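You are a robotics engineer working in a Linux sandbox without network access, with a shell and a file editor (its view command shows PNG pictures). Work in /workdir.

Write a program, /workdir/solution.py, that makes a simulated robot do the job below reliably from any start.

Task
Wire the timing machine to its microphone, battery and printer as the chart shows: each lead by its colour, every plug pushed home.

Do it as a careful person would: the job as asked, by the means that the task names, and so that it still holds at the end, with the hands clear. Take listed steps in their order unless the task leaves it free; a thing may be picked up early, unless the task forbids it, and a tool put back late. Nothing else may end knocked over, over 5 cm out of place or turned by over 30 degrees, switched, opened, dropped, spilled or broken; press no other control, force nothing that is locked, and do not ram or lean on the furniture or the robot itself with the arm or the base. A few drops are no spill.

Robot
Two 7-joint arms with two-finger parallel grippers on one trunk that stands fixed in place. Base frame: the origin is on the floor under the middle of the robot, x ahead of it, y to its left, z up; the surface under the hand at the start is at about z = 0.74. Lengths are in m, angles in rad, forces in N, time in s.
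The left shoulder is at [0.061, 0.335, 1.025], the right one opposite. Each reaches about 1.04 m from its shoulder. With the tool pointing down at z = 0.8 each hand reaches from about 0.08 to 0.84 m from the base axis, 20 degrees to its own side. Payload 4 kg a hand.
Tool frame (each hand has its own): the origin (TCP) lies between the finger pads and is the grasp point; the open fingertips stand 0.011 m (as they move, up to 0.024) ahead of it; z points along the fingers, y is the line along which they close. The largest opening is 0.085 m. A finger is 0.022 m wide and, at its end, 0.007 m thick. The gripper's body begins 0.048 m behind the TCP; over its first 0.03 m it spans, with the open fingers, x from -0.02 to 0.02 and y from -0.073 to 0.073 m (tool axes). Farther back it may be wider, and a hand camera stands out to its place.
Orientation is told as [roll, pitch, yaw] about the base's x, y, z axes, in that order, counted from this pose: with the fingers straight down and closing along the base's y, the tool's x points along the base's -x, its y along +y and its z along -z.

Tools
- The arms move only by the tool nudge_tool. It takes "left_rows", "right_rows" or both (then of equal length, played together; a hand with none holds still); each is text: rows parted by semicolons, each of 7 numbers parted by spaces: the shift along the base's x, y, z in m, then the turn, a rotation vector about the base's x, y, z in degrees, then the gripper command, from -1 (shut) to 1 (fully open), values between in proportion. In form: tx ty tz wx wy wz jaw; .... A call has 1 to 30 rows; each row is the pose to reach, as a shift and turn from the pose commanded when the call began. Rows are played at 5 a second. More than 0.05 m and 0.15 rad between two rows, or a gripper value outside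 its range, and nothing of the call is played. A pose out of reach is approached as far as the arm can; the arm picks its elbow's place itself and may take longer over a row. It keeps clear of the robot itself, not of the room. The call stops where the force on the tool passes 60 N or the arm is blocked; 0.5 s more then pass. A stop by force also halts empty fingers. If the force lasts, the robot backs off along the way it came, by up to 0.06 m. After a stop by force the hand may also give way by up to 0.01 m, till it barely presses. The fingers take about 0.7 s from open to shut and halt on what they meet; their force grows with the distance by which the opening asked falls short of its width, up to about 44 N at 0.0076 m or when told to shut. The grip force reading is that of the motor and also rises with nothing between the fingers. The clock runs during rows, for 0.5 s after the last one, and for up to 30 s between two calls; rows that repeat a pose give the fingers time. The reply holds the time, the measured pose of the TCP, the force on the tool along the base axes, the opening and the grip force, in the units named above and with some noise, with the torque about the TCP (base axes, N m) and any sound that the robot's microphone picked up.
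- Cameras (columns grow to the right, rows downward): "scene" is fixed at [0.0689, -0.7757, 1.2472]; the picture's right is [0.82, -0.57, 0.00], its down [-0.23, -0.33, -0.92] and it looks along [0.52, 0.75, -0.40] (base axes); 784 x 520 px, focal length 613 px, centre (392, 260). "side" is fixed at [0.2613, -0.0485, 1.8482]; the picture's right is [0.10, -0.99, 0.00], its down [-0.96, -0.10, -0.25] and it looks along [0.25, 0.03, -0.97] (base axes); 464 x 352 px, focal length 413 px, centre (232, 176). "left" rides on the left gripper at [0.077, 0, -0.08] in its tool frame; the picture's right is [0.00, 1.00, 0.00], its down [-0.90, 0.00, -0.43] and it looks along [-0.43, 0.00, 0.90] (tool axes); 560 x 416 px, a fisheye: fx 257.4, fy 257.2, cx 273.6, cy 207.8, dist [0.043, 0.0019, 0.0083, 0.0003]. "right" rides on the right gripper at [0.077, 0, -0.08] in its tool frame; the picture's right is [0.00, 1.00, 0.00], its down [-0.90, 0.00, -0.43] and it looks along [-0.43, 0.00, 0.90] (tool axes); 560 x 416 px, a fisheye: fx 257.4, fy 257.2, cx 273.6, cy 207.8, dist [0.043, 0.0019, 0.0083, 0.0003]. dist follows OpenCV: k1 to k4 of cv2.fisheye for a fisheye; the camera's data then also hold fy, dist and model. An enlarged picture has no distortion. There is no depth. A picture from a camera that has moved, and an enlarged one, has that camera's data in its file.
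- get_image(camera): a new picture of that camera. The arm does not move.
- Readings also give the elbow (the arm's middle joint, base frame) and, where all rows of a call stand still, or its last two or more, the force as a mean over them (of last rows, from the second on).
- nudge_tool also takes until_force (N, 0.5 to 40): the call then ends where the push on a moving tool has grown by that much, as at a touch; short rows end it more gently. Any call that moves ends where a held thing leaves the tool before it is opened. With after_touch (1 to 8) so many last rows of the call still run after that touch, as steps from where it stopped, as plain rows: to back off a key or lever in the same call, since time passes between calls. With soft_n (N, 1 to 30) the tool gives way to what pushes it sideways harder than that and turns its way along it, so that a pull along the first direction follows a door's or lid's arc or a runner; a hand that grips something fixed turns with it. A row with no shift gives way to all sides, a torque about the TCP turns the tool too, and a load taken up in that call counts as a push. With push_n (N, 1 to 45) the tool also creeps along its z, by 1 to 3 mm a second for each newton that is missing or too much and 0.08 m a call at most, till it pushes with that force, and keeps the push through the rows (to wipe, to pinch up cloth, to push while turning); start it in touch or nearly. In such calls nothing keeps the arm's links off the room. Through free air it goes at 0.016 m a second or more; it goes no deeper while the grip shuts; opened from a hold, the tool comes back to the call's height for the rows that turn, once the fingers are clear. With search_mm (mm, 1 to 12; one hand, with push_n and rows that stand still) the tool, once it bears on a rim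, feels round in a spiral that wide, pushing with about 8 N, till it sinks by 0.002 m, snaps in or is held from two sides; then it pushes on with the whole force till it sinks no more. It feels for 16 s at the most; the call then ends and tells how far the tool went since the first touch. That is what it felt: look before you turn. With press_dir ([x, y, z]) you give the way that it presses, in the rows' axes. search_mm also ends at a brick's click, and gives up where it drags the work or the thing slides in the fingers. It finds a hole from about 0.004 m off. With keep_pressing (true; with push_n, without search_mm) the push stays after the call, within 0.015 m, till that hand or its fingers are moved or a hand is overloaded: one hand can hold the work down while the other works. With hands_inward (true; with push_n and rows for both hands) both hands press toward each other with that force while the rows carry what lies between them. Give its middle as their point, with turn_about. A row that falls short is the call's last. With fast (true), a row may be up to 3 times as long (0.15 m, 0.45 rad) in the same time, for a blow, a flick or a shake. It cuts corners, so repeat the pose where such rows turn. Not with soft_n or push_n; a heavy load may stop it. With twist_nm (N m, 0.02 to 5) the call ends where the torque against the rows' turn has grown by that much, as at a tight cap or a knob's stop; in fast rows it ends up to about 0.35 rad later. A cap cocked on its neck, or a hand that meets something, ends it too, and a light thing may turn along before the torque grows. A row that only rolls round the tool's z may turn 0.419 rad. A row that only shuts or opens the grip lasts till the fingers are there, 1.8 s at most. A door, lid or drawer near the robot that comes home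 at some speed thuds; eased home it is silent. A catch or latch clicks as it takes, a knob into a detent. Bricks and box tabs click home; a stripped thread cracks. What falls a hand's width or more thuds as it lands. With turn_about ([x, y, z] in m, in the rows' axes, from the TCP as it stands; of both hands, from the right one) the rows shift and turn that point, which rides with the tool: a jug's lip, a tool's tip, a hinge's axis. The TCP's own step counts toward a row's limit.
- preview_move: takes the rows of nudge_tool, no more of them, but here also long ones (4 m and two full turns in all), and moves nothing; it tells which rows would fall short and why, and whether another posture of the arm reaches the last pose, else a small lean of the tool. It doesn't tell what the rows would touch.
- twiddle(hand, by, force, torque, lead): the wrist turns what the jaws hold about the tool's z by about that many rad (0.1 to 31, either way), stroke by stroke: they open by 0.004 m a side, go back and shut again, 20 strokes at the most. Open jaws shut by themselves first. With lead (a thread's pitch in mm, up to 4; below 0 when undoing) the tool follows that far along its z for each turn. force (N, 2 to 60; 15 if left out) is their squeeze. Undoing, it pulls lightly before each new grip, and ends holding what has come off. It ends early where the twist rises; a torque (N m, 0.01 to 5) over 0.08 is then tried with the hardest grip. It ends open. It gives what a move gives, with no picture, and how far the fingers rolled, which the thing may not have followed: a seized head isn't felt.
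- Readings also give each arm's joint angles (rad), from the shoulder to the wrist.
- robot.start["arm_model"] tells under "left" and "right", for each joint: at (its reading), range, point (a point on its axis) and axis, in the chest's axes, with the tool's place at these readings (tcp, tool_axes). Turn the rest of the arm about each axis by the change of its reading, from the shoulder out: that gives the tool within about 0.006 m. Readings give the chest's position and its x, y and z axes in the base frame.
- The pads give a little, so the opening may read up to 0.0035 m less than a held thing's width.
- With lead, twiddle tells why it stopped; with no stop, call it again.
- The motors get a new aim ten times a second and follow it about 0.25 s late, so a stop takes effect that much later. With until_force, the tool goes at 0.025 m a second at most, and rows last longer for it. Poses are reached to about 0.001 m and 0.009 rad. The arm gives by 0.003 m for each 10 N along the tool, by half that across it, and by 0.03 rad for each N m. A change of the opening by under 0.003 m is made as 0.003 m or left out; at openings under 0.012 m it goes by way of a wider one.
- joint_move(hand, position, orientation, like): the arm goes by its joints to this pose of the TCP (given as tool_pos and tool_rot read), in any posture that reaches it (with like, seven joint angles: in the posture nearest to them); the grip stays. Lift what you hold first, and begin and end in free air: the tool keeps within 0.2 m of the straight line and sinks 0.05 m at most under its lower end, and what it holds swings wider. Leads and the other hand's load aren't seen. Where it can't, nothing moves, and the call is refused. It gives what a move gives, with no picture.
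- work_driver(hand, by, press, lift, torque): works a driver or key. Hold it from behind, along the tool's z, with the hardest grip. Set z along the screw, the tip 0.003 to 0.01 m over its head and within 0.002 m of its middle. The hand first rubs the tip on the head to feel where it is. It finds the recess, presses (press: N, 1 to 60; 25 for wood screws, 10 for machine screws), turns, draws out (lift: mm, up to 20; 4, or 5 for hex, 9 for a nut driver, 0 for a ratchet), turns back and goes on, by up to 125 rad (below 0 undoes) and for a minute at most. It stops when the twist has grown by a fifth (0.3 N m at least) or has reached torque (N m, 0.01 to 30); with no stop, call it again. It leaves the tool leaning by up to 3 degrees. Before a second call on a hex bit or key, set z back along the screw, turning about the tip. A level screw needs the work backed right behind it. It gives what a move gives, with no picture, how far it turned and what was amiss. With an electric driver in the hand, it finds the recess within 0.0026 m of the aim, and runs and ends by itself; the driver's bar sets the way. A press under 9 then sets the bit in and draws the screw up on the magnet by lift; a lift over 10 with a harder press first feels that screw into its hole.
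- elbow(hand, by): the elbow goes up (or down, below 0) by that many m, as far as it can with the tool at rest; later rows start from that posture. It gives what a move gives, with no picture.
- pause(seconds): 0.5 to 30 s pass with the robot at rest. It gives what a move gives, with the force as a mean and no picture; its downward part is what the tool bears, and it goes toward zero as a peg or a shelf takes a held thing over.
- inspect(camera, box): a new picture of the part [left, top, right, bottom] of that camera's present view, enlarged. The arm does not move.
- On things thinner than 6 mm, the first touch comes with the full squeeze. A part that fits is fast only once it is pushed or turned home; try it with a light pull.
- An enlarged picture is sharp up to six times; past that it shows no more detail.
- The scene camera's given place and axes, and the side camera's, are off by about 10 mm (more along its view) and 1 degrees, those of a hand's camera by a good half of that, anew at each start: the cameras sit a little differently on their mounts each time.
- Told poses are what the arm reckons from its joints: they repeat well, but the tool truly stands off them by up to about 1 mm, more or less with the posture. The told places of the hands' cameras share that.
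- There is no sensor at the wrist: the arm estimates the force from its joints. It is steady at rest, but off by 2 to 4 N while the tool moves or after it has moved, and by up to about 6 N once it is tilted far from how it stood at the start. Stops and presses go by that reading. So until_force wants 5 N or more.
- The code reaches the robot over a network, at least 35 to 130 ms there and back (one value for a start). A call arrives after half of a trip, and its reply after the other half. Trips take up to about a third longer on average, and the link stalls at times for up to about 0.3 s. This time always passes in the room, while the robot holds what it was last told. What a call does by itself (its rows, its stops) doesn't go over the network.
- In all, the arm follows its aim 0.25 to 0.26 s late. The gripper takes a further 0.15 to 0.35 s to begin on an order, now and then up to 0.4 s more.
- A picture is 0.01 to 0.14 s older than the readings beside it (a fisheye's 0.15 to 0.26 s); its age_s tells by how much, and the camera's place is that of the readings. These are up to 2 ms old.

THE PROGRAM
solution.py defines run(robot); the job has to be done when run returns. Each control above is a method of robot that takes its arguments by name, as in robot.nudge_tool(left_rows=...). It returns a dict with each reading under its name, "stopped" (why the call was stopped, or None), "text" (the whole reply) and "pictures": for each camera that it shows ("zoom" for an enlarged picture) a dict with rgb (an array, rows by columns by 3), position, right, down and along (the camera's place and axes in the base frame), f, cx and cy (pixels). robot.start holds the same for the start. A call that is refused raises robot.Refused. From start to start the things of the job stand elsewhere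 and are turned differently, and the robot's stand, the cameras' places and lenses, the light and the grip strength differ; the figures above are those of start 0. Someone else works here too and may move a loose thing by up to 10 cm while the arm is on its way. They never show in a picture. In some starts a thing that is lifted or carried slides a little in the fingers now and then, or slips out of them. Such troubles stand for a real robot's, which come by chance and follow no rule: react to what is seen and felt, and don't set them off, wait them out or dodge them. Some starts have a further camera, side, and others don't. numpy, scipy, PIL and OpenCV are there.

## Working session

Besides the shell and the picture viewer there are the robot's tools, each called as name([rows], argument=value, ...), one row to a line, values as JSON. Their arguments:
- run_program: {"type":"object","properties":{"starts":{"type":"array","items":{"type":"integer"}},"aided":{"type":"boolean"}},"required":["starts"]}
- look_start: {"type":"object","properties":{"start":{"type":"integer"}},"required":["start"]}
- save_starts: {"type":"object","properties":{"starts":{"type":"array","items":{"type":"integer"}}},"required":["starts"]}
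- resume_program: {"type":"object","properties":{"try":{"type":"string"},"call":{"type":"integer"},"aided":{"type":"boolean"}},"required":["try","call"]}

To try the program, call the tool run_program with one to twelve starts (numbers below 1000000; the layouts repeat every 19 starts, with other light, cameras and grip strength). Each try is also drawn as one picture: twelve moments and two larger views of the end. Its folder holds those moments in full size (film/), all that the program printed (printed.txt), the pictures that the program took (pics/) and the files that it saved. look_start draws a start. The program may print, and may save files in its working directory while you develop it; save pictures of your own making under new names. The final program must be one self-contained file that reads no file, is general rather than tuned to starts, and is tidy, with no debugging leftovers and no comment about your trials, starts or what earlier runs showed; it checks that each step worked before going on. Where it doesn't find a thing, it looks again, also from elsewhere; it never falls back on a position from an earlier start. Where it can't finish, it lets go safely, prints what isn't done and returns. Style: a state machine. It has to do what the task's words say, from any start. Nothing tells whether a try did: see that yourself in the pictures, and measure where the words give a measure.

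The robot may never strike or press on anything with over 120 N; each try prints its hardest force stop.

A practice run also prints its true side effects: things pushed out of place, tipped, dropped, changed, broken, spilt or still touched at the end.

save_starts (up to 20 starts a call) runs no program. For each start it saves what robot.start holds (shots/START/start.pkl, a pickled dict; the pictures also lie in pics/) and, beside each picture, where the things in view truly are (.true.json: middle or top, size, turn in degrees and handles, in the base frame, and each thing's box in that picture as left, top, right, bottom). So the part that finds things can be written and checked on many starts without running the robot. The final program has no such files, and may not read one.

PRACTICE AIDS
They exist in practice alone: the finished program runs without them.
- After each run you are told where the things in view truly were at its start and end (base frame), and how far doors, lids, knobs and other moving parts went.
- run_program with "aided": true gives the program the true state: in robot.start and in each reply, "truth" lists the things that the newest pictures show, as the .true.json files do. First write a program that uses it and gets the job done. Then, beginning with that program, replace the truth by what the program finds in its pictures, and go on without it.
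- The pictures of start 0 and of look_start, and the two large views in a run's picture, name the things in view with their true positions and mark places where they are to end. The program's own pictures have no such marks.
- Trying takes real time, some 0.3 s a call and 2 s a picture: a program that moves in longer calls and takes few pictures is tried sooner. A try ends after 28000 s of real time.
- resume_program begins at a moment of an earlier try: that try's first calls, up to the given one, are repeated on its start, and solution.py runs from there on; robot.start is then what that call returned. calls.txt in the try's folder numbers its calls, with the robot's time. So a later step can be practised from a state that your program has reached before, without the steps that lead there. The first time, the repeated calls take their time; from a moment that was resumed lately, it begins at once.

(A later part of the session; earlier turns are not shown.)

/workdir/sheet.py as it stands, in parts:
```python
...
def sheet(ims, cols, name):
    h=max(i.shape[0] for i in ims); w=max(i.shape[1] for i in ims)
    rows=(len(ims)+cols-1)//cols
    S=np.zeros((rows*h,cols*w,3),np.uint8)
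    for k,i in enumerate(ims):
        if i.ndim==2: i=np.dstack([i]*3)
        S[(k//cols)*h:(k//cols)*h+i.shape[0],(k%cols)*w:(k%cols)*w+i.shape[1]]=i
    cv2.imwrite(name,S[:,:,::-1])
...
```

View /workdir/v/scene0.png

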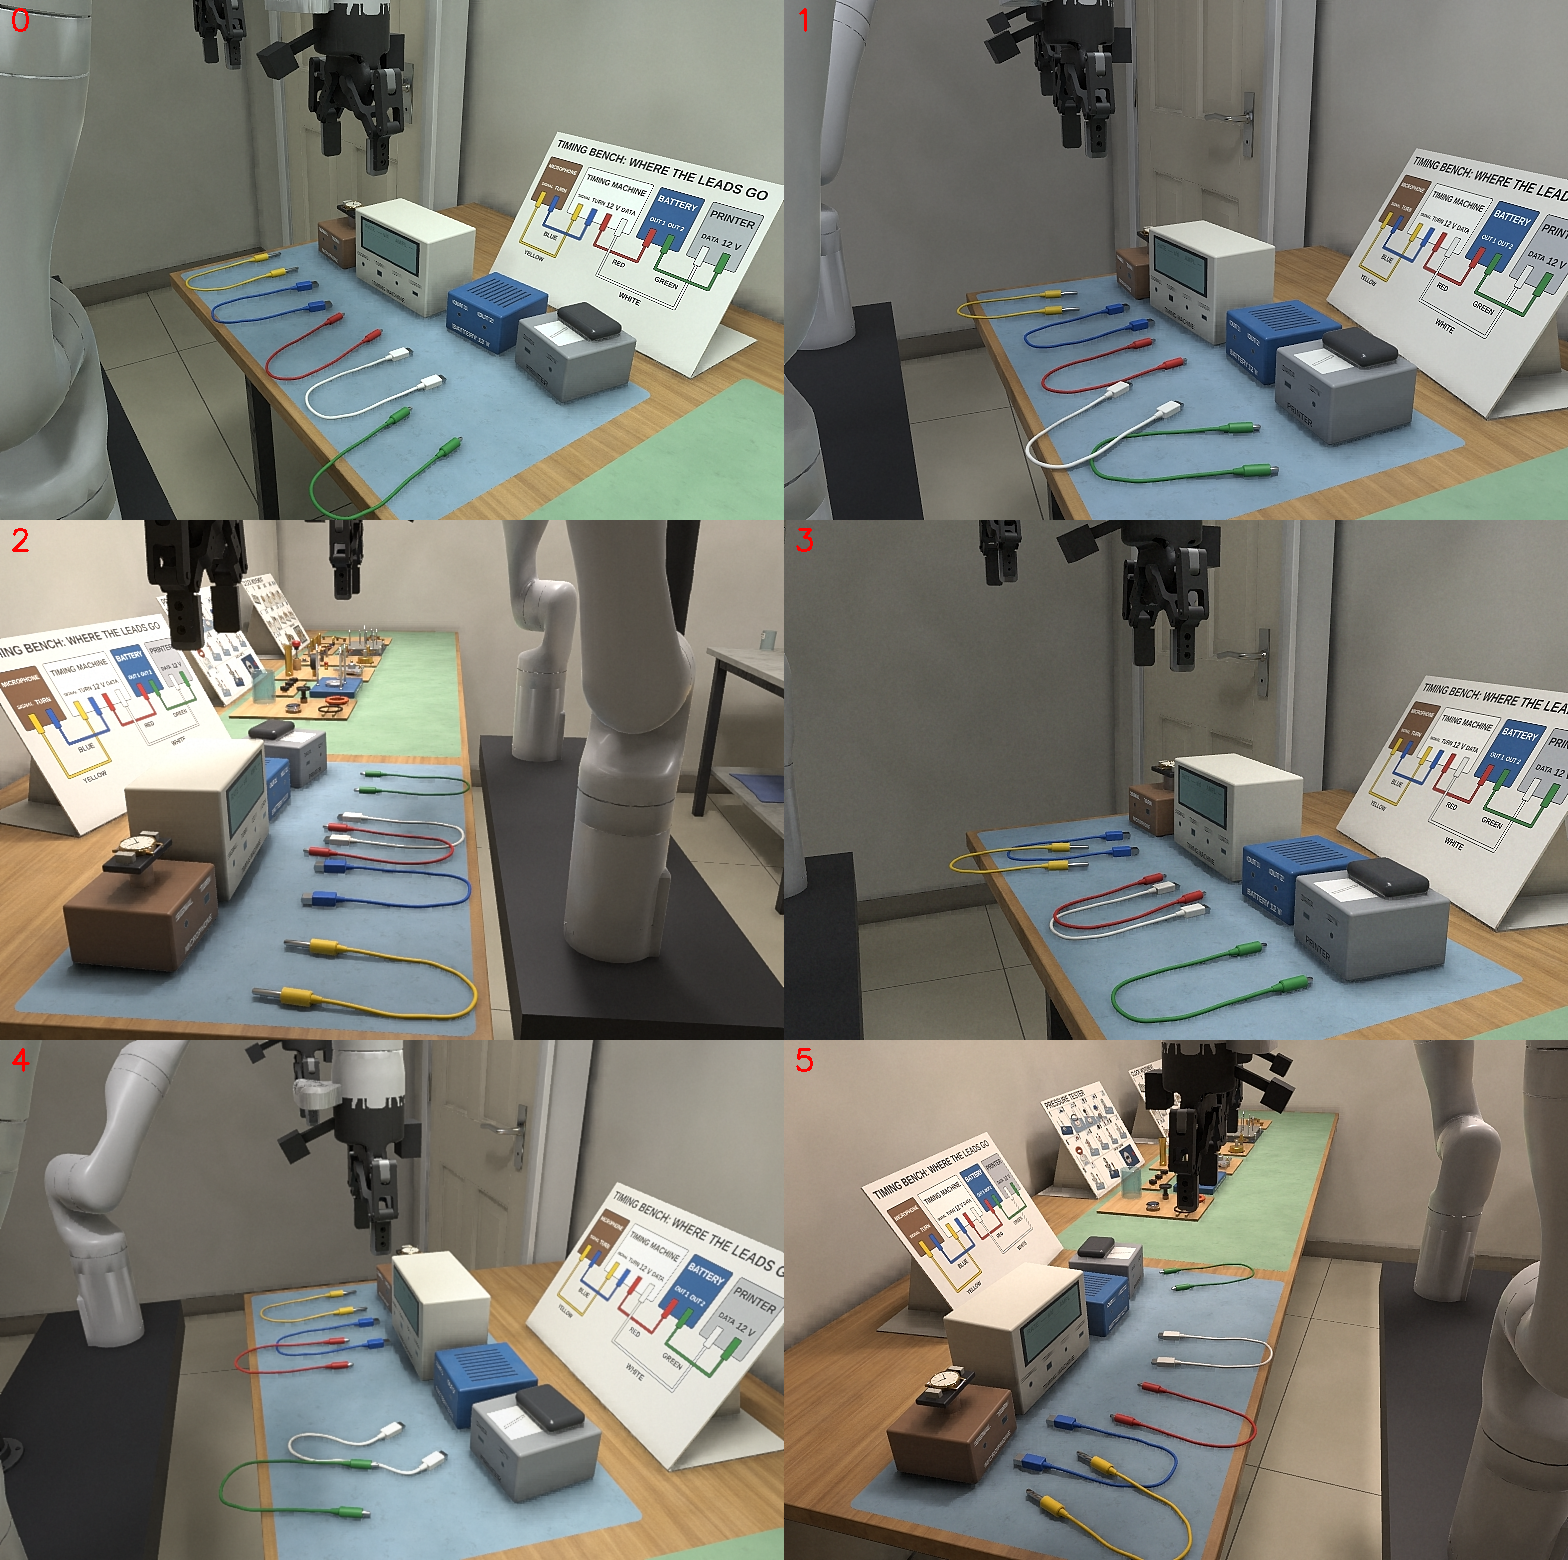

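View /workdir/v/scene1.png

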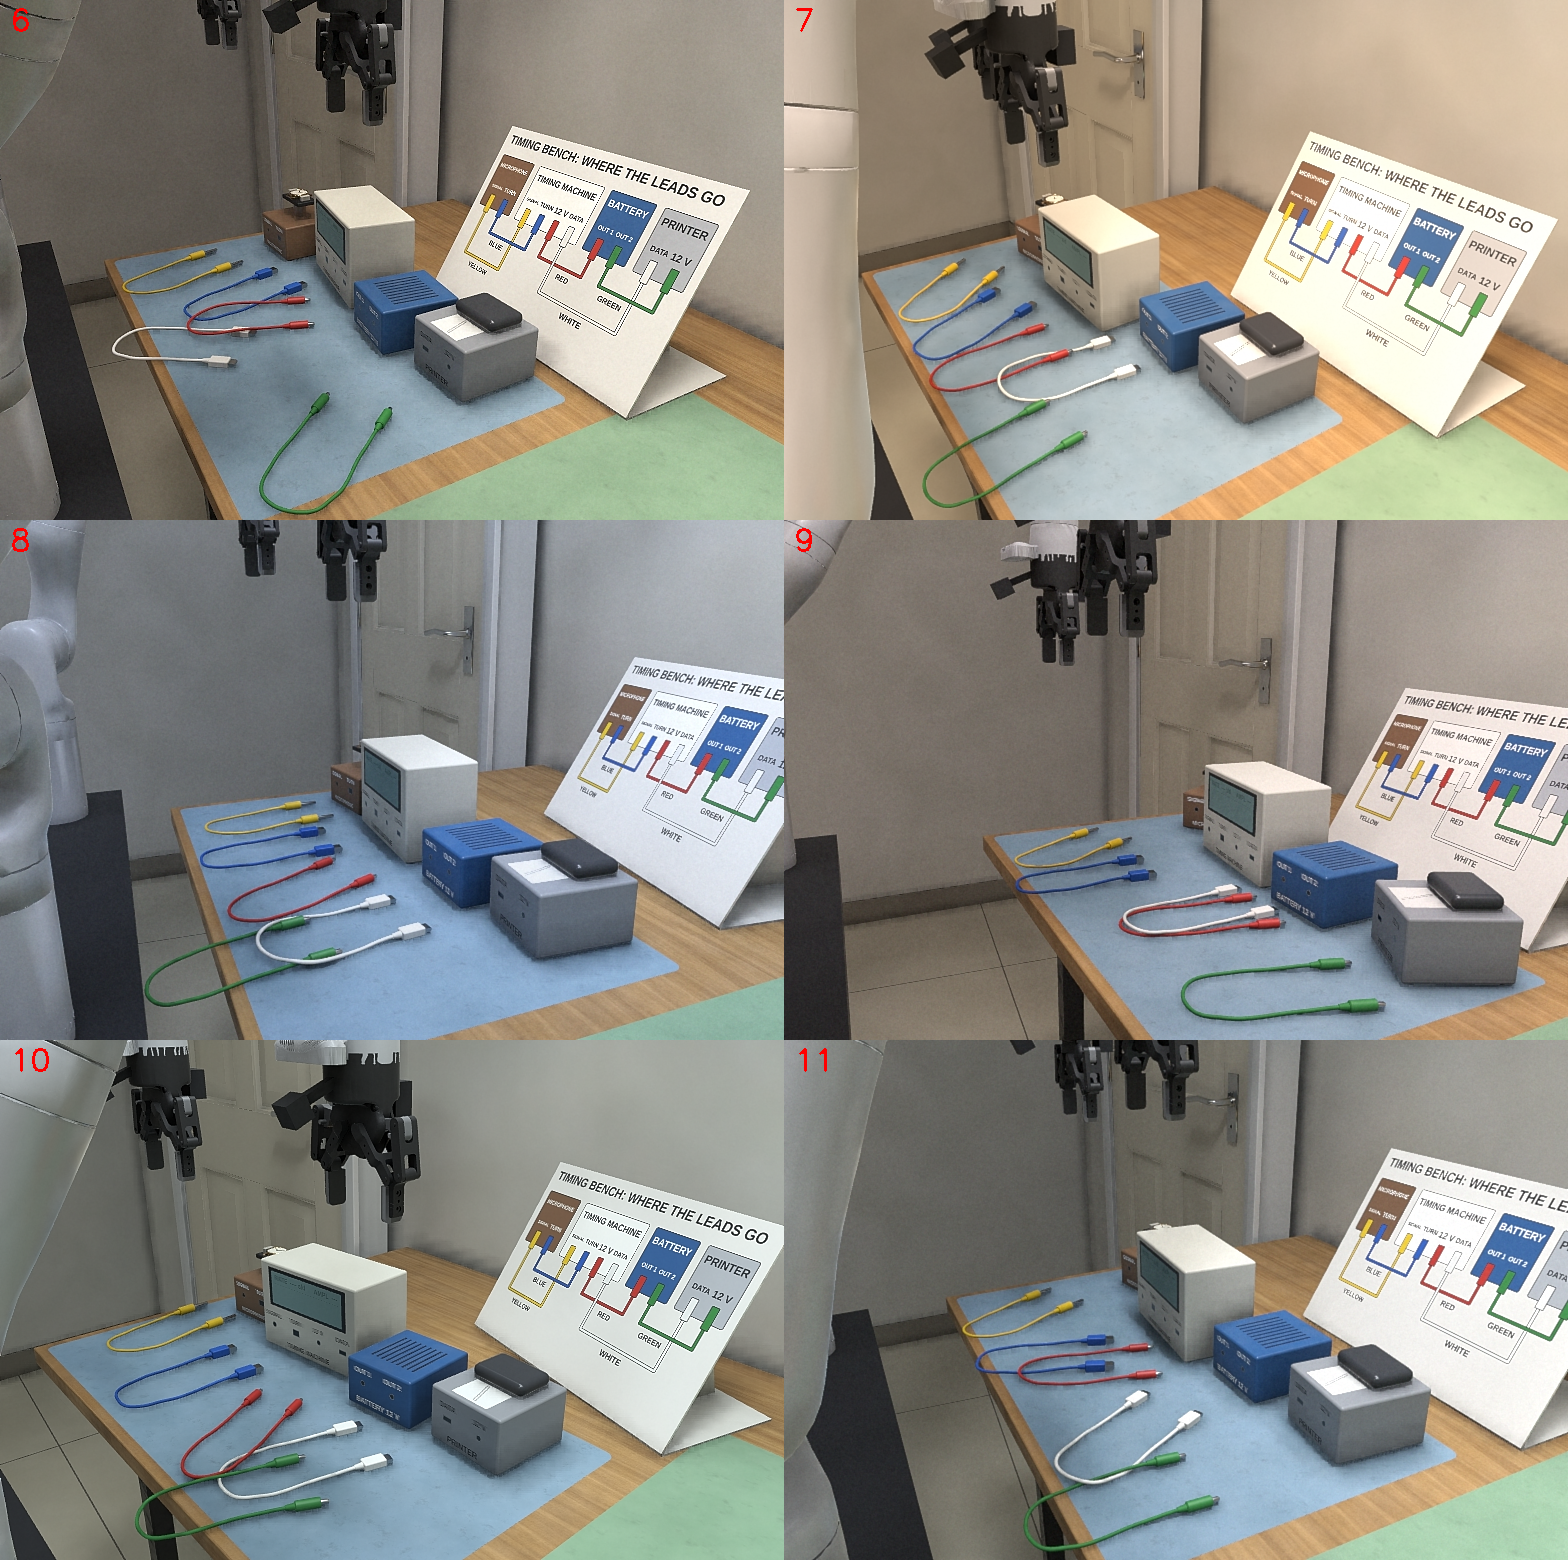

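View /workdir/v/scene2.png

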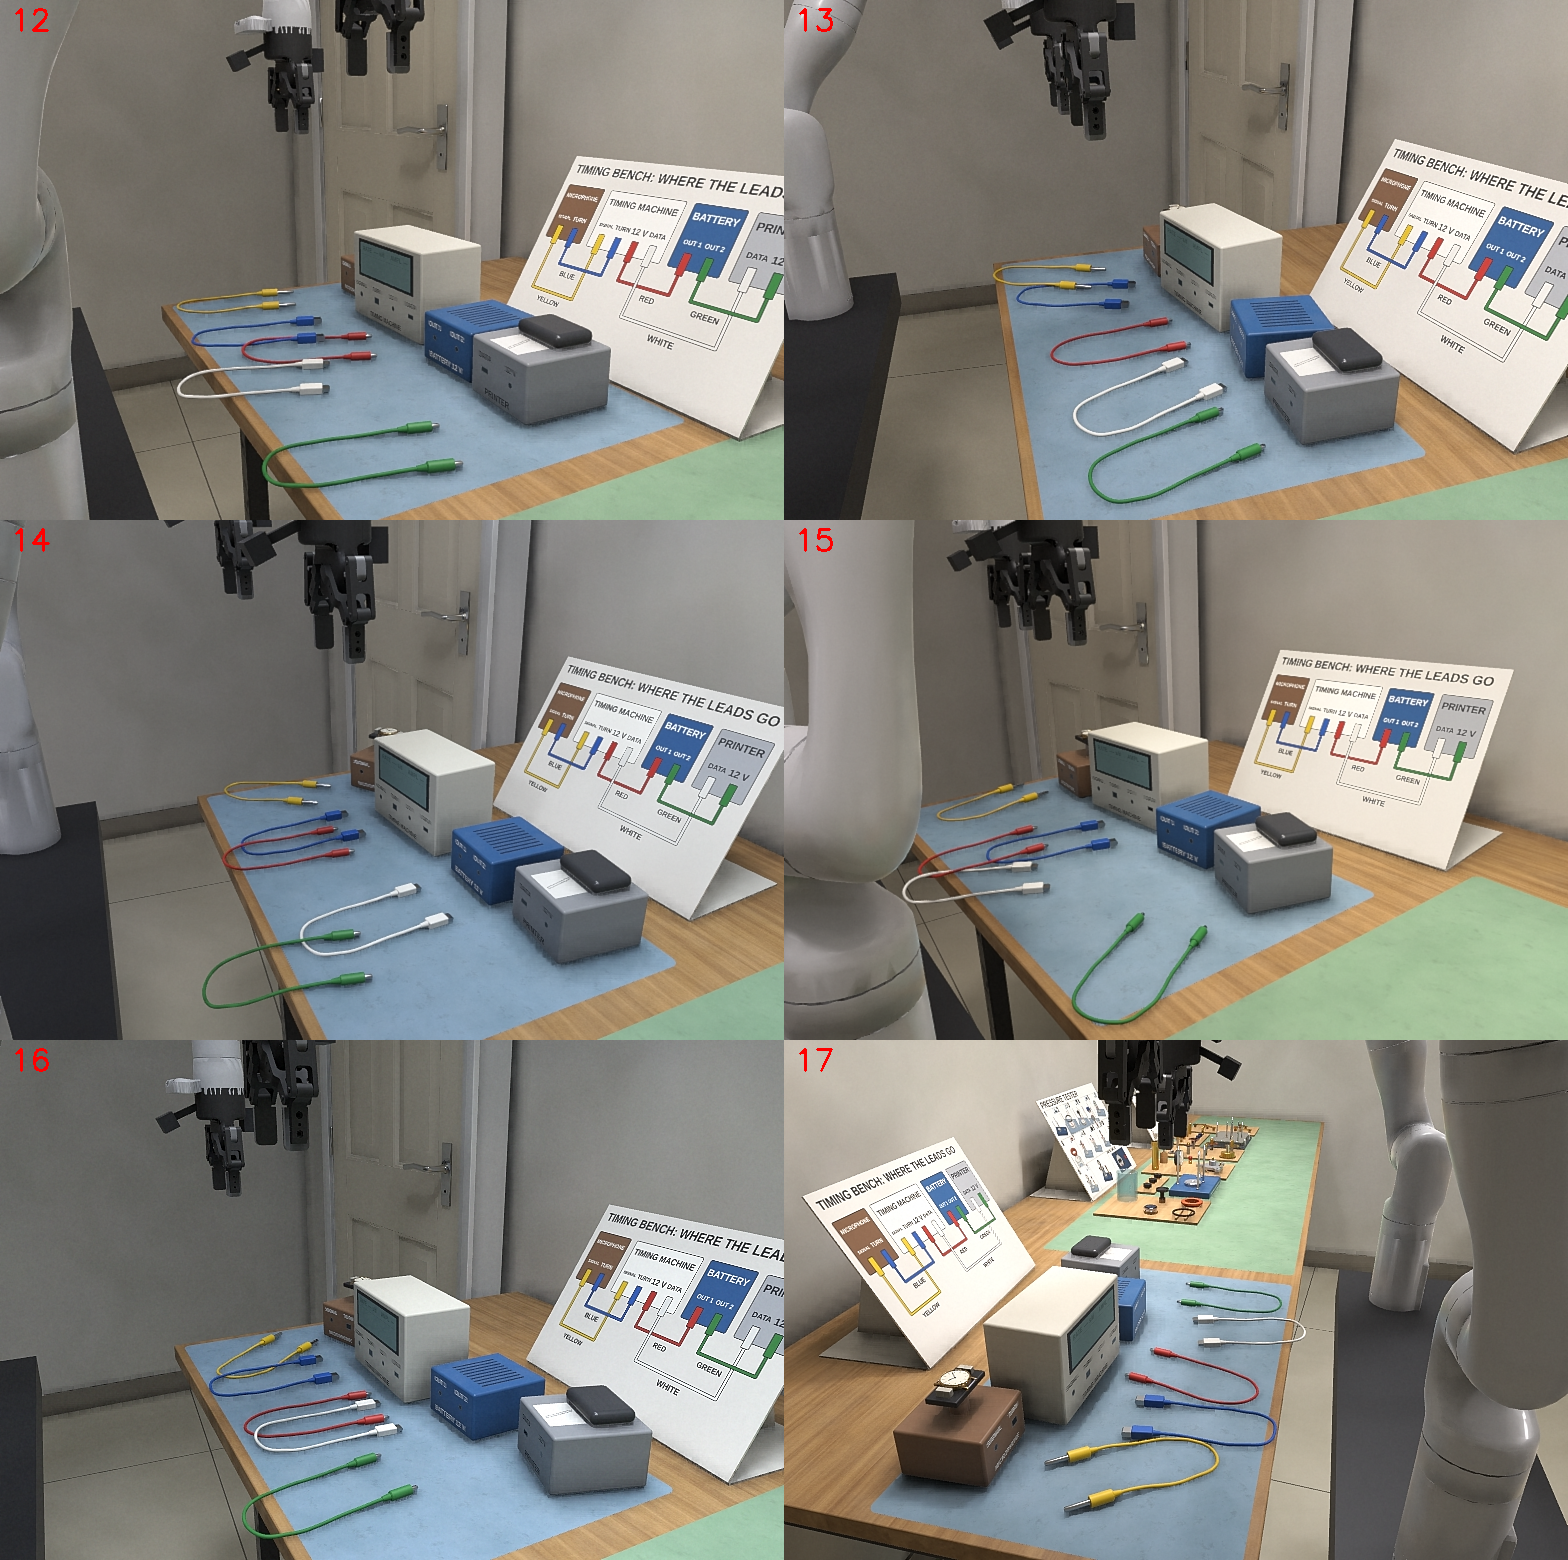

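```bash
cd /workdir; cat > t1.py <<'E'
import json,pickle,cv2,numpy as np,glob
from sheet import sheet
for i in range(19):
    T={}
    for f in glob.glob(f'shots/{i}/pics/*.true.json'):
        for t in json.load(open(f))['things']:
            T[(t['name'],tuple(t['centre']))]=t
    print(i,' | '.join(f"{k[0][:2] if 'plug' in k[0] else k[0]} {k[1][0]:.3f} {k[1][1]:.3f} {k[1][2]-.74:.3f} y{t.get('yaw',0)+90:.0f}"+(f" t{t.get('tilt')}" if t.get('tilt') not in(90,0) else '') for k,t in sorted(T.items()) if 'lead' not in k[0]))
D=[pickle.load(open(f'shots/{i}/start.pkl','rb')) for i in range(19)]
ims=[]
for i in range(19):
    im=D[i]['pictures']['side']['rgb'].copy(); cv2.putText(im,str(i),(10,30),0,1,(255,0,0),2); ims.append(im)
sheet(ims,4,'v/side.png')
E
python3 t1.py
```

```text
0 battery pack 0.714 -0.152 0.035 y6 | bl 0.508 0.071 0.006 y-13 | bl 0.526 0.153 0.006 y-13 | gr 0.452 -0.248 0.006 y10 | gr 0.467 -0.331 0.006 y10 | re 0.511 0.018 0.006 y16 | re 0.533 -0.063 0.006 y16 | wh 0.532 -0.213 0.005 y-3 | wh 0.536 -0.129 0.005 y-3 | ye 0.519 0.232 0.006 y-2 | ye 0.522 0.316 0.006 y-2
1 bl 0.506 0.247 0.006 y8 | bl 0.517 0.163 0.006 y8 | gr 0.479 -0.256 0.006 y-20 | gr 0.506 -0.176 0.006 y-20 | microphone stand 0.615 0.337 0.057 y-2 | re 0.494 0.095 0.006 y9 | re 0.507 0.012 0.006 y9 | wh 0.411 -0.028 0.005 y27 | wh 0.448 -0.103 0.005 y25 t89 | ye 0.419 0.282 0.006 y-14 | ye 0.440 0.363 0.006 y-14
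2 bl 0.375 0.279 0.006 y0 | bl 0.376 0.195 0.006 y0 | gr 0.364 -0.175 0.006 y0 | gr 0.364 -0.091 0.006 y0 | microphone stand 0.546 0.370 0.057 y-4 | re 0.390 0.069 0.006 y-8 | re 0.402 0.152 0.006 y-8 | wh 0.374 0.027 0.005 y-4 | wh 0.380 0.110 0.005 y-4 | ye 0.367 0.377 0.006 y-8 | ye 0.378 0.461 0.006 y-8
3 bl 0.540 0.279 0.006 y-12 | bl 0.558 0.361 0.006 y-12 | gr 0.548 -0.088 0.006 y1 | gr 0.549 -0.172 0.006 y1 | re 0.536 0.151 0.006 y12 | re 0.557 0.070 0.006 y14 | strip printer 0.667 -0.138 0.047 y-6 | wh 0.537 0.115 0.005 y9 | wh 0.539 0.031 0.005 y6 | ye 0.443 0.253 0.006 y-18 | ye 0.469 0.333 0.007 y-18 t88
4 battery pack 0.627 -0.041 0.035 y0 | bl 0.512 0.169 0.006 y0 | bl 0.512 0.253 0.006 y0 | gr 0.393 -0.213 0.006 y-20 | gr 0.421 -0.134 0.006 y-20 | re 0.437 0.114 0.006 y-6 | re 0.445 0.198 0.006 y-5 | wh 0.476 -0.076 0.005 y27 | wh 0.513 -0.151 0.005 y27 | ye 0.488 0.396 0.006 y4 | ye 0.493 0.312 0.006 y4
5 battery pack 0.681 -0.053 0.035 y-2 | bl 0.590 0.241 0.006 y-2 | bl 0.594 0.325 0.006 y-2 | gr 0.547 -0.216 0.006 y33 | gr 0.593 -0.286 0.006 y33 | re 0.500 0.129 0.006 y-8 | re 0.511 0.213 0.006 y-8 | wh 0.499 0.055 0.005 y10 | wh 0.514 -0.027 0.005 y10 | ye 0.516 0.304 0.007 y-21 t89 | ye 0.546 0.383 0.006 y-21
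6 battery pack 0.587 -0.201 0.035 y-6 | bl 0.475 0.090 0.006 y15 | bl 0.496 0.009 0.006 y15 | gr 0.398 -0.314 0.006 y39 | gr 0.450 -0.380 0.006 y39 | re 0.454 -0.115 0.006 y-20 | re 0.482 -0.036 0.006 y-20 | wh 0.319 -0.158 0.005 y-38 | wh 0.371 -0.092 0.005 y-38 | ye 0.403 0.233 0.006 y17 | ye 0.427 0.152 0.006 y17
7 bl 0.398 0.298 0.006 y23 | bl 0.431 0.220 0.006 y23 | gr 0.346 -0.016 0.006 y8 | gr 0.359 -0.099 0.006 y9 | microphone stand 0.570 0.385 0.057 y10 | re 0.422 0.074 0.006 y0 | re 0.422 0.158 0.006 y0 | wh 0.484 -0.013 0.005 y-4 | wh 0.490 0.071 0.005 y-4 | ye 0.383 0.429 0.006 y35 | ye 0.432 0.360 0.006 y36
8 battery pack 0.585 -0.198 0.035 y0 | bl 0.430 -0.013 0.006 y0 | bl 0.431 0.071 0.006 y0 | gr 0.328 -0.213 0.006 y7 | gr 0.339 -0.296 0.006 y7 | re 0.413 -0.058 0.006 y23 | re 0.445 -0.135 0.006 y23 | wh 0.439 -0.200 0.005 y5 | wh 0.447 -0.283 0.005 y5 | ye 0.450 0.216 0.006 y4 | ye 0.457 0.132 0.006 y4
9 bl 0.553 0.050 0.006 y-4 | bl 0.564 0.119 0.006 y-3 | gr 0.606 -0.362 0.006 y-19 | gr 0.634 -0.282 0.006 y-19 | re 0.629 -0.167 0.006 y-15 | re 0.643 -0.084 0.006 y-9 | timing machine 0.754 0.036 0.071 y-6 | wh 0.639 -0.050 0.005 y1 | wh 0.643 -0.134 0.005 y0 | ye 0.551 0.284 0.006 y24 | ye 0.584 0.207 0.006 y26
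10 battery pack 0.627 -0.144 0.035 y6 | bl 0.496 0.060 0.006 y-3 | bl 0.500 0.144 0.006 y-3 | gr 0.391 -0.243 0.006 y-26 | gr 0.418 -0.162 0.006 y-15 t88 | re 0.465 -0.009 0.006 y26 | re 0.492 -0.067 0.006 y28 | wh 0.493 -0.230 0.005 y-15 | wh 0.512 -0.151 0.005 y-17 | ye 0.546 0.332 0.006 y6 | ye 0.555 0.248 0.006 y6
11 bl 0.431 0.079 0.006 y-22 | bl 0.463 0.157 0.006 y-22 | gr 0.417 -0.246 0.006 y-4 | gr 0.421 -0.163 0.006 y-5 t88 | re 0.483 0.026 0.006 y-17 | re 0.508 0.106 0.006 y-17 | timing machine 0.612 0.132 0.071 y-5 | wh 0.445 -0.028 0.005 y26 | wh 0.482 -0.103 0.005 y26 | ye 0.434 0.381 0.006 y23 | ye 0.467 0.304 0.006 y23
12 bl 0.447 0.101 0.006 y-20 | bl 0.475 0.180 0.006 y-20 | gr 0.422 -0.311 0.006 y-16 | gr 0.445 -0.231 0.006 y-16 | re 0.484 -0.003 0.006 y-22 | re 0.515 0.075 0.006 y-22 | timing machine 0.632 0.102 0.071 y3 | wh 0.381 -0.074 0.005 y-23 | wh 0.414 0.003 0.005 y-23 | ye 0.462 0.287 0.006 y-18 | ye 0.488 0.367 0.006 y-18
13 bl 0.523 0.183 0.006 y-21 | bl 0.553 0.262 0.006 y-21 | gr 0.564 -0.163 0.006 y13 | gr 0.583 -0.245 0.006 y13 | re 0.575 0.096 0.006 y2 | re 0.578 0.013 0.006 y2 | timing machine 0.690 0.145 0.071 y10 | wh 0.558 -0.036 0.005 y19 | wh 0.585 -0.115 0.005 y19 | ye 0.471 0.281 0.006 y-29 | ye 0.511 0.355 0.006 y-29
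14 battery pack 0.696 -0.105 0.035 y-2 | bl 0.542 0.114 0.006 y-1 | bl 0.544 0.198 0.006 y-1 | gr 0.410 -0.218 0.006 y-14 | gr 0.430 -0.137 0.006 y-13 t89 | re 0.504 0.066 0.006 y-7 | re 0.509 0.151 0.006 y-4 | wh 0.549 -0.076 0.005 y2 | wh 0.552 -0.160 0.005 y2 | ye 0.509 0.284 0.006 y-37 | ye 0.560 0.351 0.006 y-37
15 bl 0.468 0.062 0.006 y-16 | bl 0.493 0.142 0.006 y-15 | gr 0.382 -0.170 0.006 y29 | gr 0.424 -0.244 0.006 y30 | microphone stand 0.609 0.335 0.057 y-5 | re 0.379 0.115 0.006 y2 t89 | re 0.398 0.198 0.006 y-2 | wh 0.322 -0.005 0.005 y-30 | wh 0.337 0.068 0.005 y-35 | ye 0.466 0.429 0.006 y11 | ye 0.482 0.346 0.006 y11
16 bl 0.575 0.125 0.006 y-3 | bl 0.580 0.210 0.007 y-4 t89 | gr 0.527 -0.135 0.006 y4 | gr 0.533 -0.218 0.006 y4 | microphone stand 0.724 0.291 0.057 y14 | re 0.585 -0.041 0.006 y-8 | re 0.597 0.042 0.006 y-8 | wh 0.586 -0.076 0.005 y-6 | wh 0.594 0.008 0.005 y-6 | ye 0.556 0.345 0.006 y35 | ye 0.603 0.276 0.006 y35
17 battery pack 0.561 -0.094 0.035 y4 | bl 0.414 0.190 0.006 y10 | bl 0.418 0.118 0.006 y7 | gr 0.438 -0.208 0.006 y1 | gr 0.439 -0.292 0.006 y1 | re 0.438 -0.018 0.006 y-10 | re 0.455 0.064 0.006 y-10 | wh 0.368 -0.072 0.005 y18 | wh 0.394 -0.152 0.005 y18 | ye 0.432 0.323 0.006 y39 | ye 0.485 0.258 0.006 y39
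18 bl 0.459 0.218 0.006 y9 | bl 0.471 0.135 0.006 y9 | gr 0.370 -0.210 0.006 y-35 | gr 0.418 -0.142 0.006 y-35 | re 0.481 0.016 0.006 y-2 | re 0.484 0.100 0.006 y-2 | timing machine 0.657 0.143 0.071 y5 | wh 0.487 -0.115 0.005 y-13 | wh 0.505 -0.033 0.005 y-13 | ye 0.446 0.380 0.006 y1 | ye 0.447 0.296 0.006 y1
```

View /workdir/v/side.png

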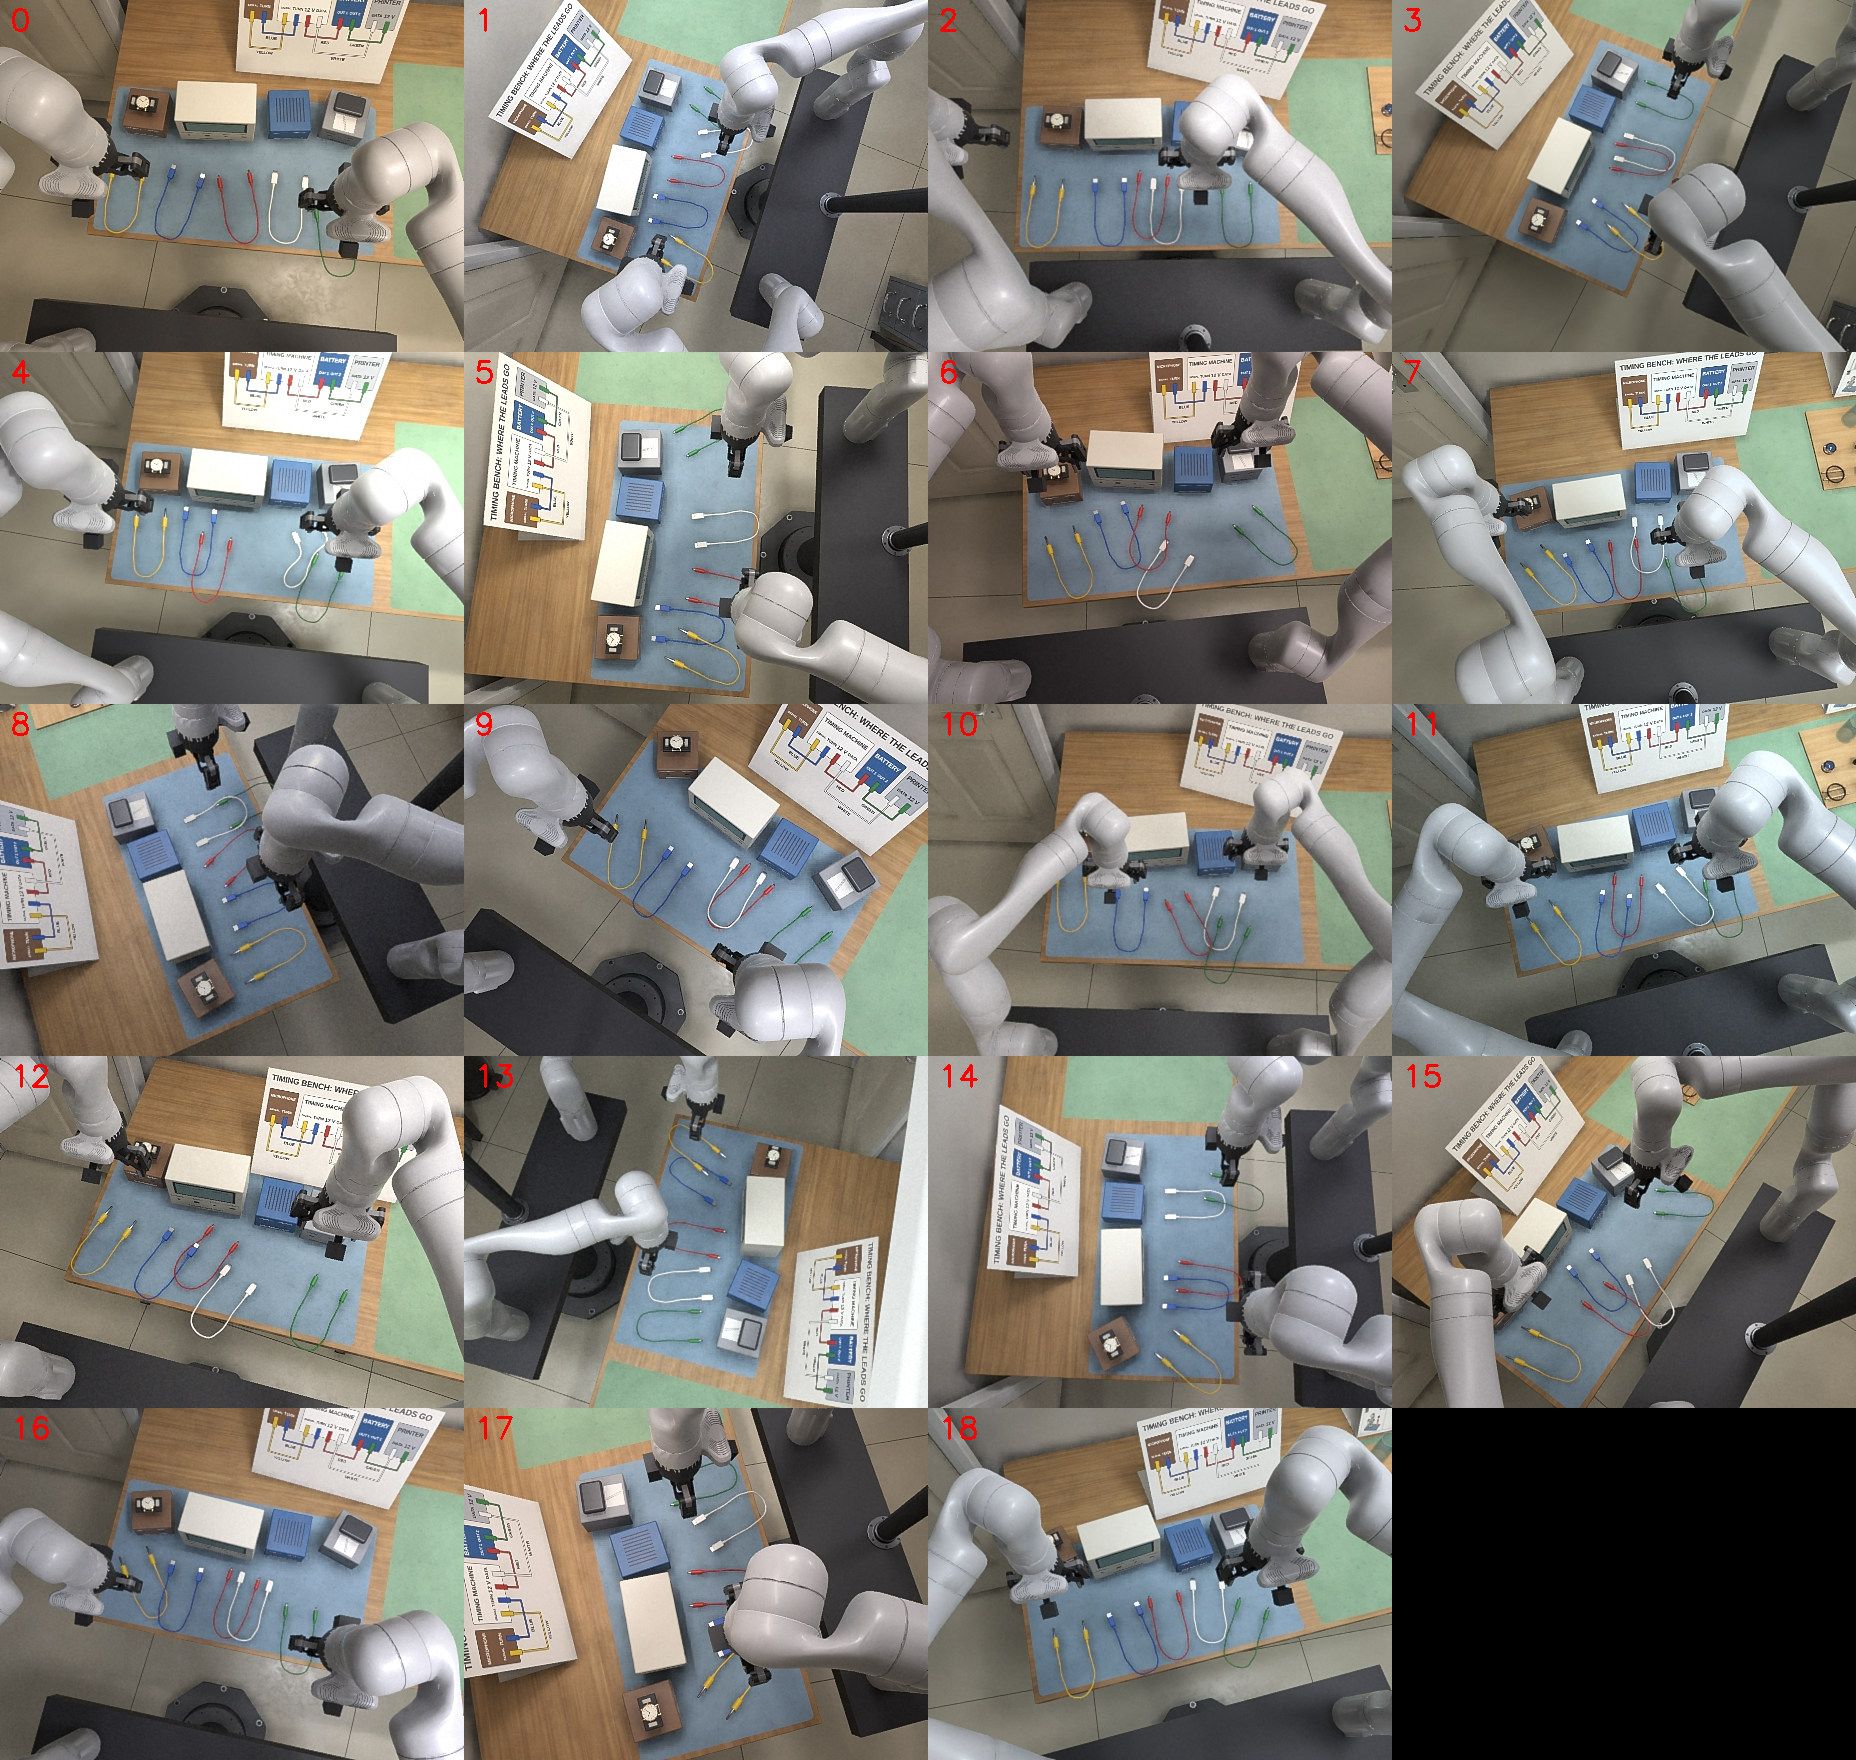

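```bash
cd /workdir; cat > base0.py <<'E'
import numpy as np, cv2, pickle, time
from scipy.spatial.transform import Rotation as Rot
R0=np.diag([-1.,1,-1])
def ori(yaw=0,tilt=0,roll=0):
    return Rot.from_euler('xyz',[roll,-tilt,yaw],degrees=True).as_matrix()@R0
class X:
    def __init__(s,robot):
        s.r=robot; s.last=robot.start; s.jaw={'left':1,'right':1}; s.log=[]
    def pose(s,h):
        return np.array(s.last[h+'_tool_pos']),Rot.from_euler('xyz',s.last[h+'_tool_rot']).as_matrix()@R0
    def note(s,rep,tag=''):
        if 'left_tool_pos' in rep: s.last=rep
        s.log.append((tag,rep)); return rep
    def move(s,h,p=None,R=None,jaw=None,step=0.04,hold=1,d=None,**kw):
        p0,Ra=s.pose(h)
        if d is None: d=np.zeros(3) if p is None else np.array(p)-p0
        d=np.array(d,float)
        w=np.zeros(3) if R is None else Rot.from_matrix(R@Ra.T).as_rotvec()
        if jaw is not None: s.jaw[h]=jaw
        n=int(max(1,np.ceil(np.linalg.norm(d)/step),np.ceil(np.linalg.norm(w)/0.13)))
        fr=list(np.arange(1,n+1)/n)+[1]*hold
        rows=';'.join(' '.join('%.5f'%v for v in [*(d*f),*np.degrees(w*f),s.jaw[h]]) for f in fr)
        return s.note(s.r.nudge_tool(**{h+'_rows':rows},**kw),'move')
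    def pic(s,c,tag=''):
        return s.note(s.r.get_image(camera=c),tag or 'pic')
    def zoom(s,c,box,tag=''):
        return s.note(s.r.inspect(camera=c,box=box),tag or 'zoom')
    def save(s): pickle.dump(s.log,open('log.pkl','wb'))
E
cat base0.py > solution.py; cat >> solution.py <<'E'
def run(robot):
    x=X(robot)
    print([k for k in robot.start], dir(robot))
    print(robot.start.get('truth'))
    for h,ys in (('right',[-0.29,-0.16,0.0]),('left',[0.29,0.08])):
        for y in ys:
            r=x.move(h,[0.58,y,0.86],ori(0,25)); print(r['text']); print(list(r), list(r.get('pictures',{})))
            r=x.move(h,[0.60,y,0.80],ori(0,25))
            r=x.pic(h); print(r['text']); print(list(r))
            r=x.zoom(h,[180,100,380,250]); print(r['text'], {k:(v if k!='rgb' else v.shape) for k,v in r['pictures']['zoom'].items()})
            r=x.move(h,[0.58,y,0.86],ori(0,25))
        x.move(h,[0.45,-0.3 if h=='right' else 0.3,1.0],ori(0,0))
    for h,ys in (('right',[-0.21,-0.06]),('left',[0.32,0.15])):
        for y in ys:
            r=x.move(h,[0.54,y,0.80],ori(0,0))
            r=x.pic(h)
            r=x.zoom(h,[210,200,340,300])
        x.move(h,[0.45,-0.3 if h=='right' else 0.3,1.0],ori(0,0))
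    x.zoom('scene',[480,120,784,380])
    print(x.last.get('truth'))
    x.save()
E
```

```text
(no output)
```

run_program(starts=[0], aided=true)

```text
start 0: the program ran to its end; ended at 40 s after 42 calls; force stops 0; side effects: none; picture: runs/002_start0/film.png
truly, at the start (base frame, m): yellow lead middle [0.413, 0.278, 0.743]; yellow plug middle [0.522, 0.316, 0.746], turned -92.0 degrees; yellow plug middle [0.519, 0.232, 0.746], turned -92.0 degrees; blue lead middle [0.414, 0.135, 0.743]; blue plug middle [0.526, 0.153, 0.746], turned -103.0 degrees; blue plug middle [0.508, 0.071, 0.746], turned -103.0 degrees; red lead middle [0.422, -0.05, 0.743]; red plug middle [0.511, 0.018, 0.746], turned -74.0 degrees; red plug middle [0.533, -0.063, 0.746], turned -74.0 degrees; white lead middle [0.43, -0.166, 0.743]; white plug middle [0.536, -0.129, 0.745], turned -93.0 degrees; white plug middle [0.532, -0.213, 0.745], turned -93.0 degrees; green lead middle [0.357, -0.309, 0.742]; green plug middle [0.452, -0.248, 0.746], turned -80.0 degrees; green plug middle [0.467, -0.331, 0.746], turned -80.0 degrees; battery pack middle [0.714, -0.152, 0.775], turned -84.0 degrees
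truly, at the end (base frame, m): yellow lead middle [0.413, 0.278, 0.743]; yellow plug middle [0.522, 0.316, 0.746], turned -92.0 degrees; yellow plug middle [0.519, 0.232, 0.746], turned -92.0 degrees; blue lead middle [0.414, 0.135, 0.743]; blue plug middle [0.526, 0.153, 0.746], turned -103.0 degrees; blue plug middle [0.508, 0.071, 0.746], turned -103.0 degrees; red lead middle [0.422, -0.05, 0.743]; red plug middle [0.511, 0.018, 0.746], turned -74.0 degrees; red plug middle [0.533, -0.063, 0.746], turned -74.0 degrees; white lead middle [0.43, -0.166, 0.743]; white plug middle [0.536, -0.129, 0.745], turned -93.0 degrees; white plug middle [0.532, -0.213, 0.745], turned -93.0 degrees; green lead middle [0.357, -0.309, 0.742]; green plug middle [0.452, -0.248, 0.746], turned -80.0 degrees; green plug middle [0.467, -0.331, 0.746], turned -80.0 degrees; microphone stand middle [0.684, 0.234, 0.797], turned -93.0 degrees
.233, 'rgb': (560, 560, 3)}
[{'name': 'yellow lead', 'centre': [0.413, 0.278, 0.743], 'corners': [[0.365, 0.253, 0.742], [0.487, 0.233, 0.746], [0.49, 0.317, 0.746], [0.363, 0.309, 0.742]], 'top_z': 0.747}, {'name': 'yellow plug', 'centre': [0.522, 0.316, 0.746], 'size': [0.013, 0.013, 0.068], 'yaw': -92.0, 'tilt': 90, 'foot_top_z': [0.74, 0.753]}, {'name': 'yellow plug', 'centre': [0.519, 0.232, 0.746], 'size': [0.013, 0.013, 0.068], 'yaw': -92.0, 'tilt': 90, 'foot_top_z': [0.74, 0.753]}, {'name': 'blue lead', 'centre': [0.414, 0.135, 0.743], 'corners': [[0.351, 0.121, 0.742], [0.485, 0.076, 0.746], [0.503, 0.158, 0.746], [0.365, 0.174, 0.742]], 'top_z': 0.747}, {'name': 'blue plug', 'centre': [0.526, 0.153, 0.746], 'size': [0.015, 0.013, 0.051], 'yaw': -103.0, 'tilt': 90, 'foot_top_z': [0.74, 0.753]}, {'name': 'blue plug', 'centre': [0.508, 0.071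, 0.746], 'size': [0.015, 0.013, 0.051], 'yaw': -103.0, 'tilt': 90, 'foot_top_z': [0.74, 0.753]}, {'name': 'red lead', 'centre': [0.422, -0.05, 0.743], 'corners': [[0.361, -0.04, 0.742], [0.375, -0.091, 0.742], [0.513, -0.069, 0.746], [0.49, 0.012, 0.746]], 'top_z': 0.746}, {'name': 'red plug', 'centre': [0.511, 0.018, 0.746], 'size': [0.011, 0.011, 0.048], 'yaw': -74.0, 'tilt': 90, 'foot_top_z': [0.74, 0.751]}, {'name': 'red plug', 'centre': [0.533, -0.063, 0.746], 'size': [0.011, 0.011, 0.048], 'yaw': -74.0, 'tilt': 90, 'foot_top_z': [0.74, 0.751]}, {'name': 'white lead', 'centre': [0.43, -0.166, 0.743], 'corners': [[0.374, -0.195, 0.742], [0.51, -0.212, 0.745], [0.515, -0.128, 0.745], [0.38, -0.134, 0.742]], 'top_z': 0.745}, {'name': 'white plug', 'centre': [0.536, -0.129, 0.745], 'size': [0.016, 0.01, 0.047], 'yaw': -93.0, 'tilt': 90, 'foot_top_z': [0.74, 0.75]}, {'name': 'white plug', 'centre': [0.532, -0.213, 0.745], 'size': [0.016, 0.01, 0.047], 'yaw': -93.0, 'tilt': 90, 'foot_top_z': [0.74, 0.75]}, {'name': 'green lead', 'centre': [0.357, -0.309, 0.742], 'corners': [[0.301, -0.289, 0.74], [0.309, -0.349, 0.741], [0.446, -0.335, 0.746], [0.431, -0.252, 0.746]], 'top_z': 0.746}, {'name': 'green plug', 'centre': [0.452, -0.248, 0.746], 'size': [0.011, 0.011, 0.048], 'yaw': -80.0, 'tilt': 90, 'foot_top_z': [0.74, 0.751]}, {'name': 'green plug', 'centre': [0.467, -0.331, 0.746], 'size': [0.011, 0.011, 0.048], 'yaw': -80.0, 'tilt': 90, 'foot_top_z': [0.74, 0.751]}, {'name': 'microphone stand', 'centre': [0.684, 0.234, 0.797], 'size': [0.112, 0.112, 0.114], 'yaw': -93.0, 'tilt': 0, 'foot_top_z': [0.74, 0.854]}]
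```

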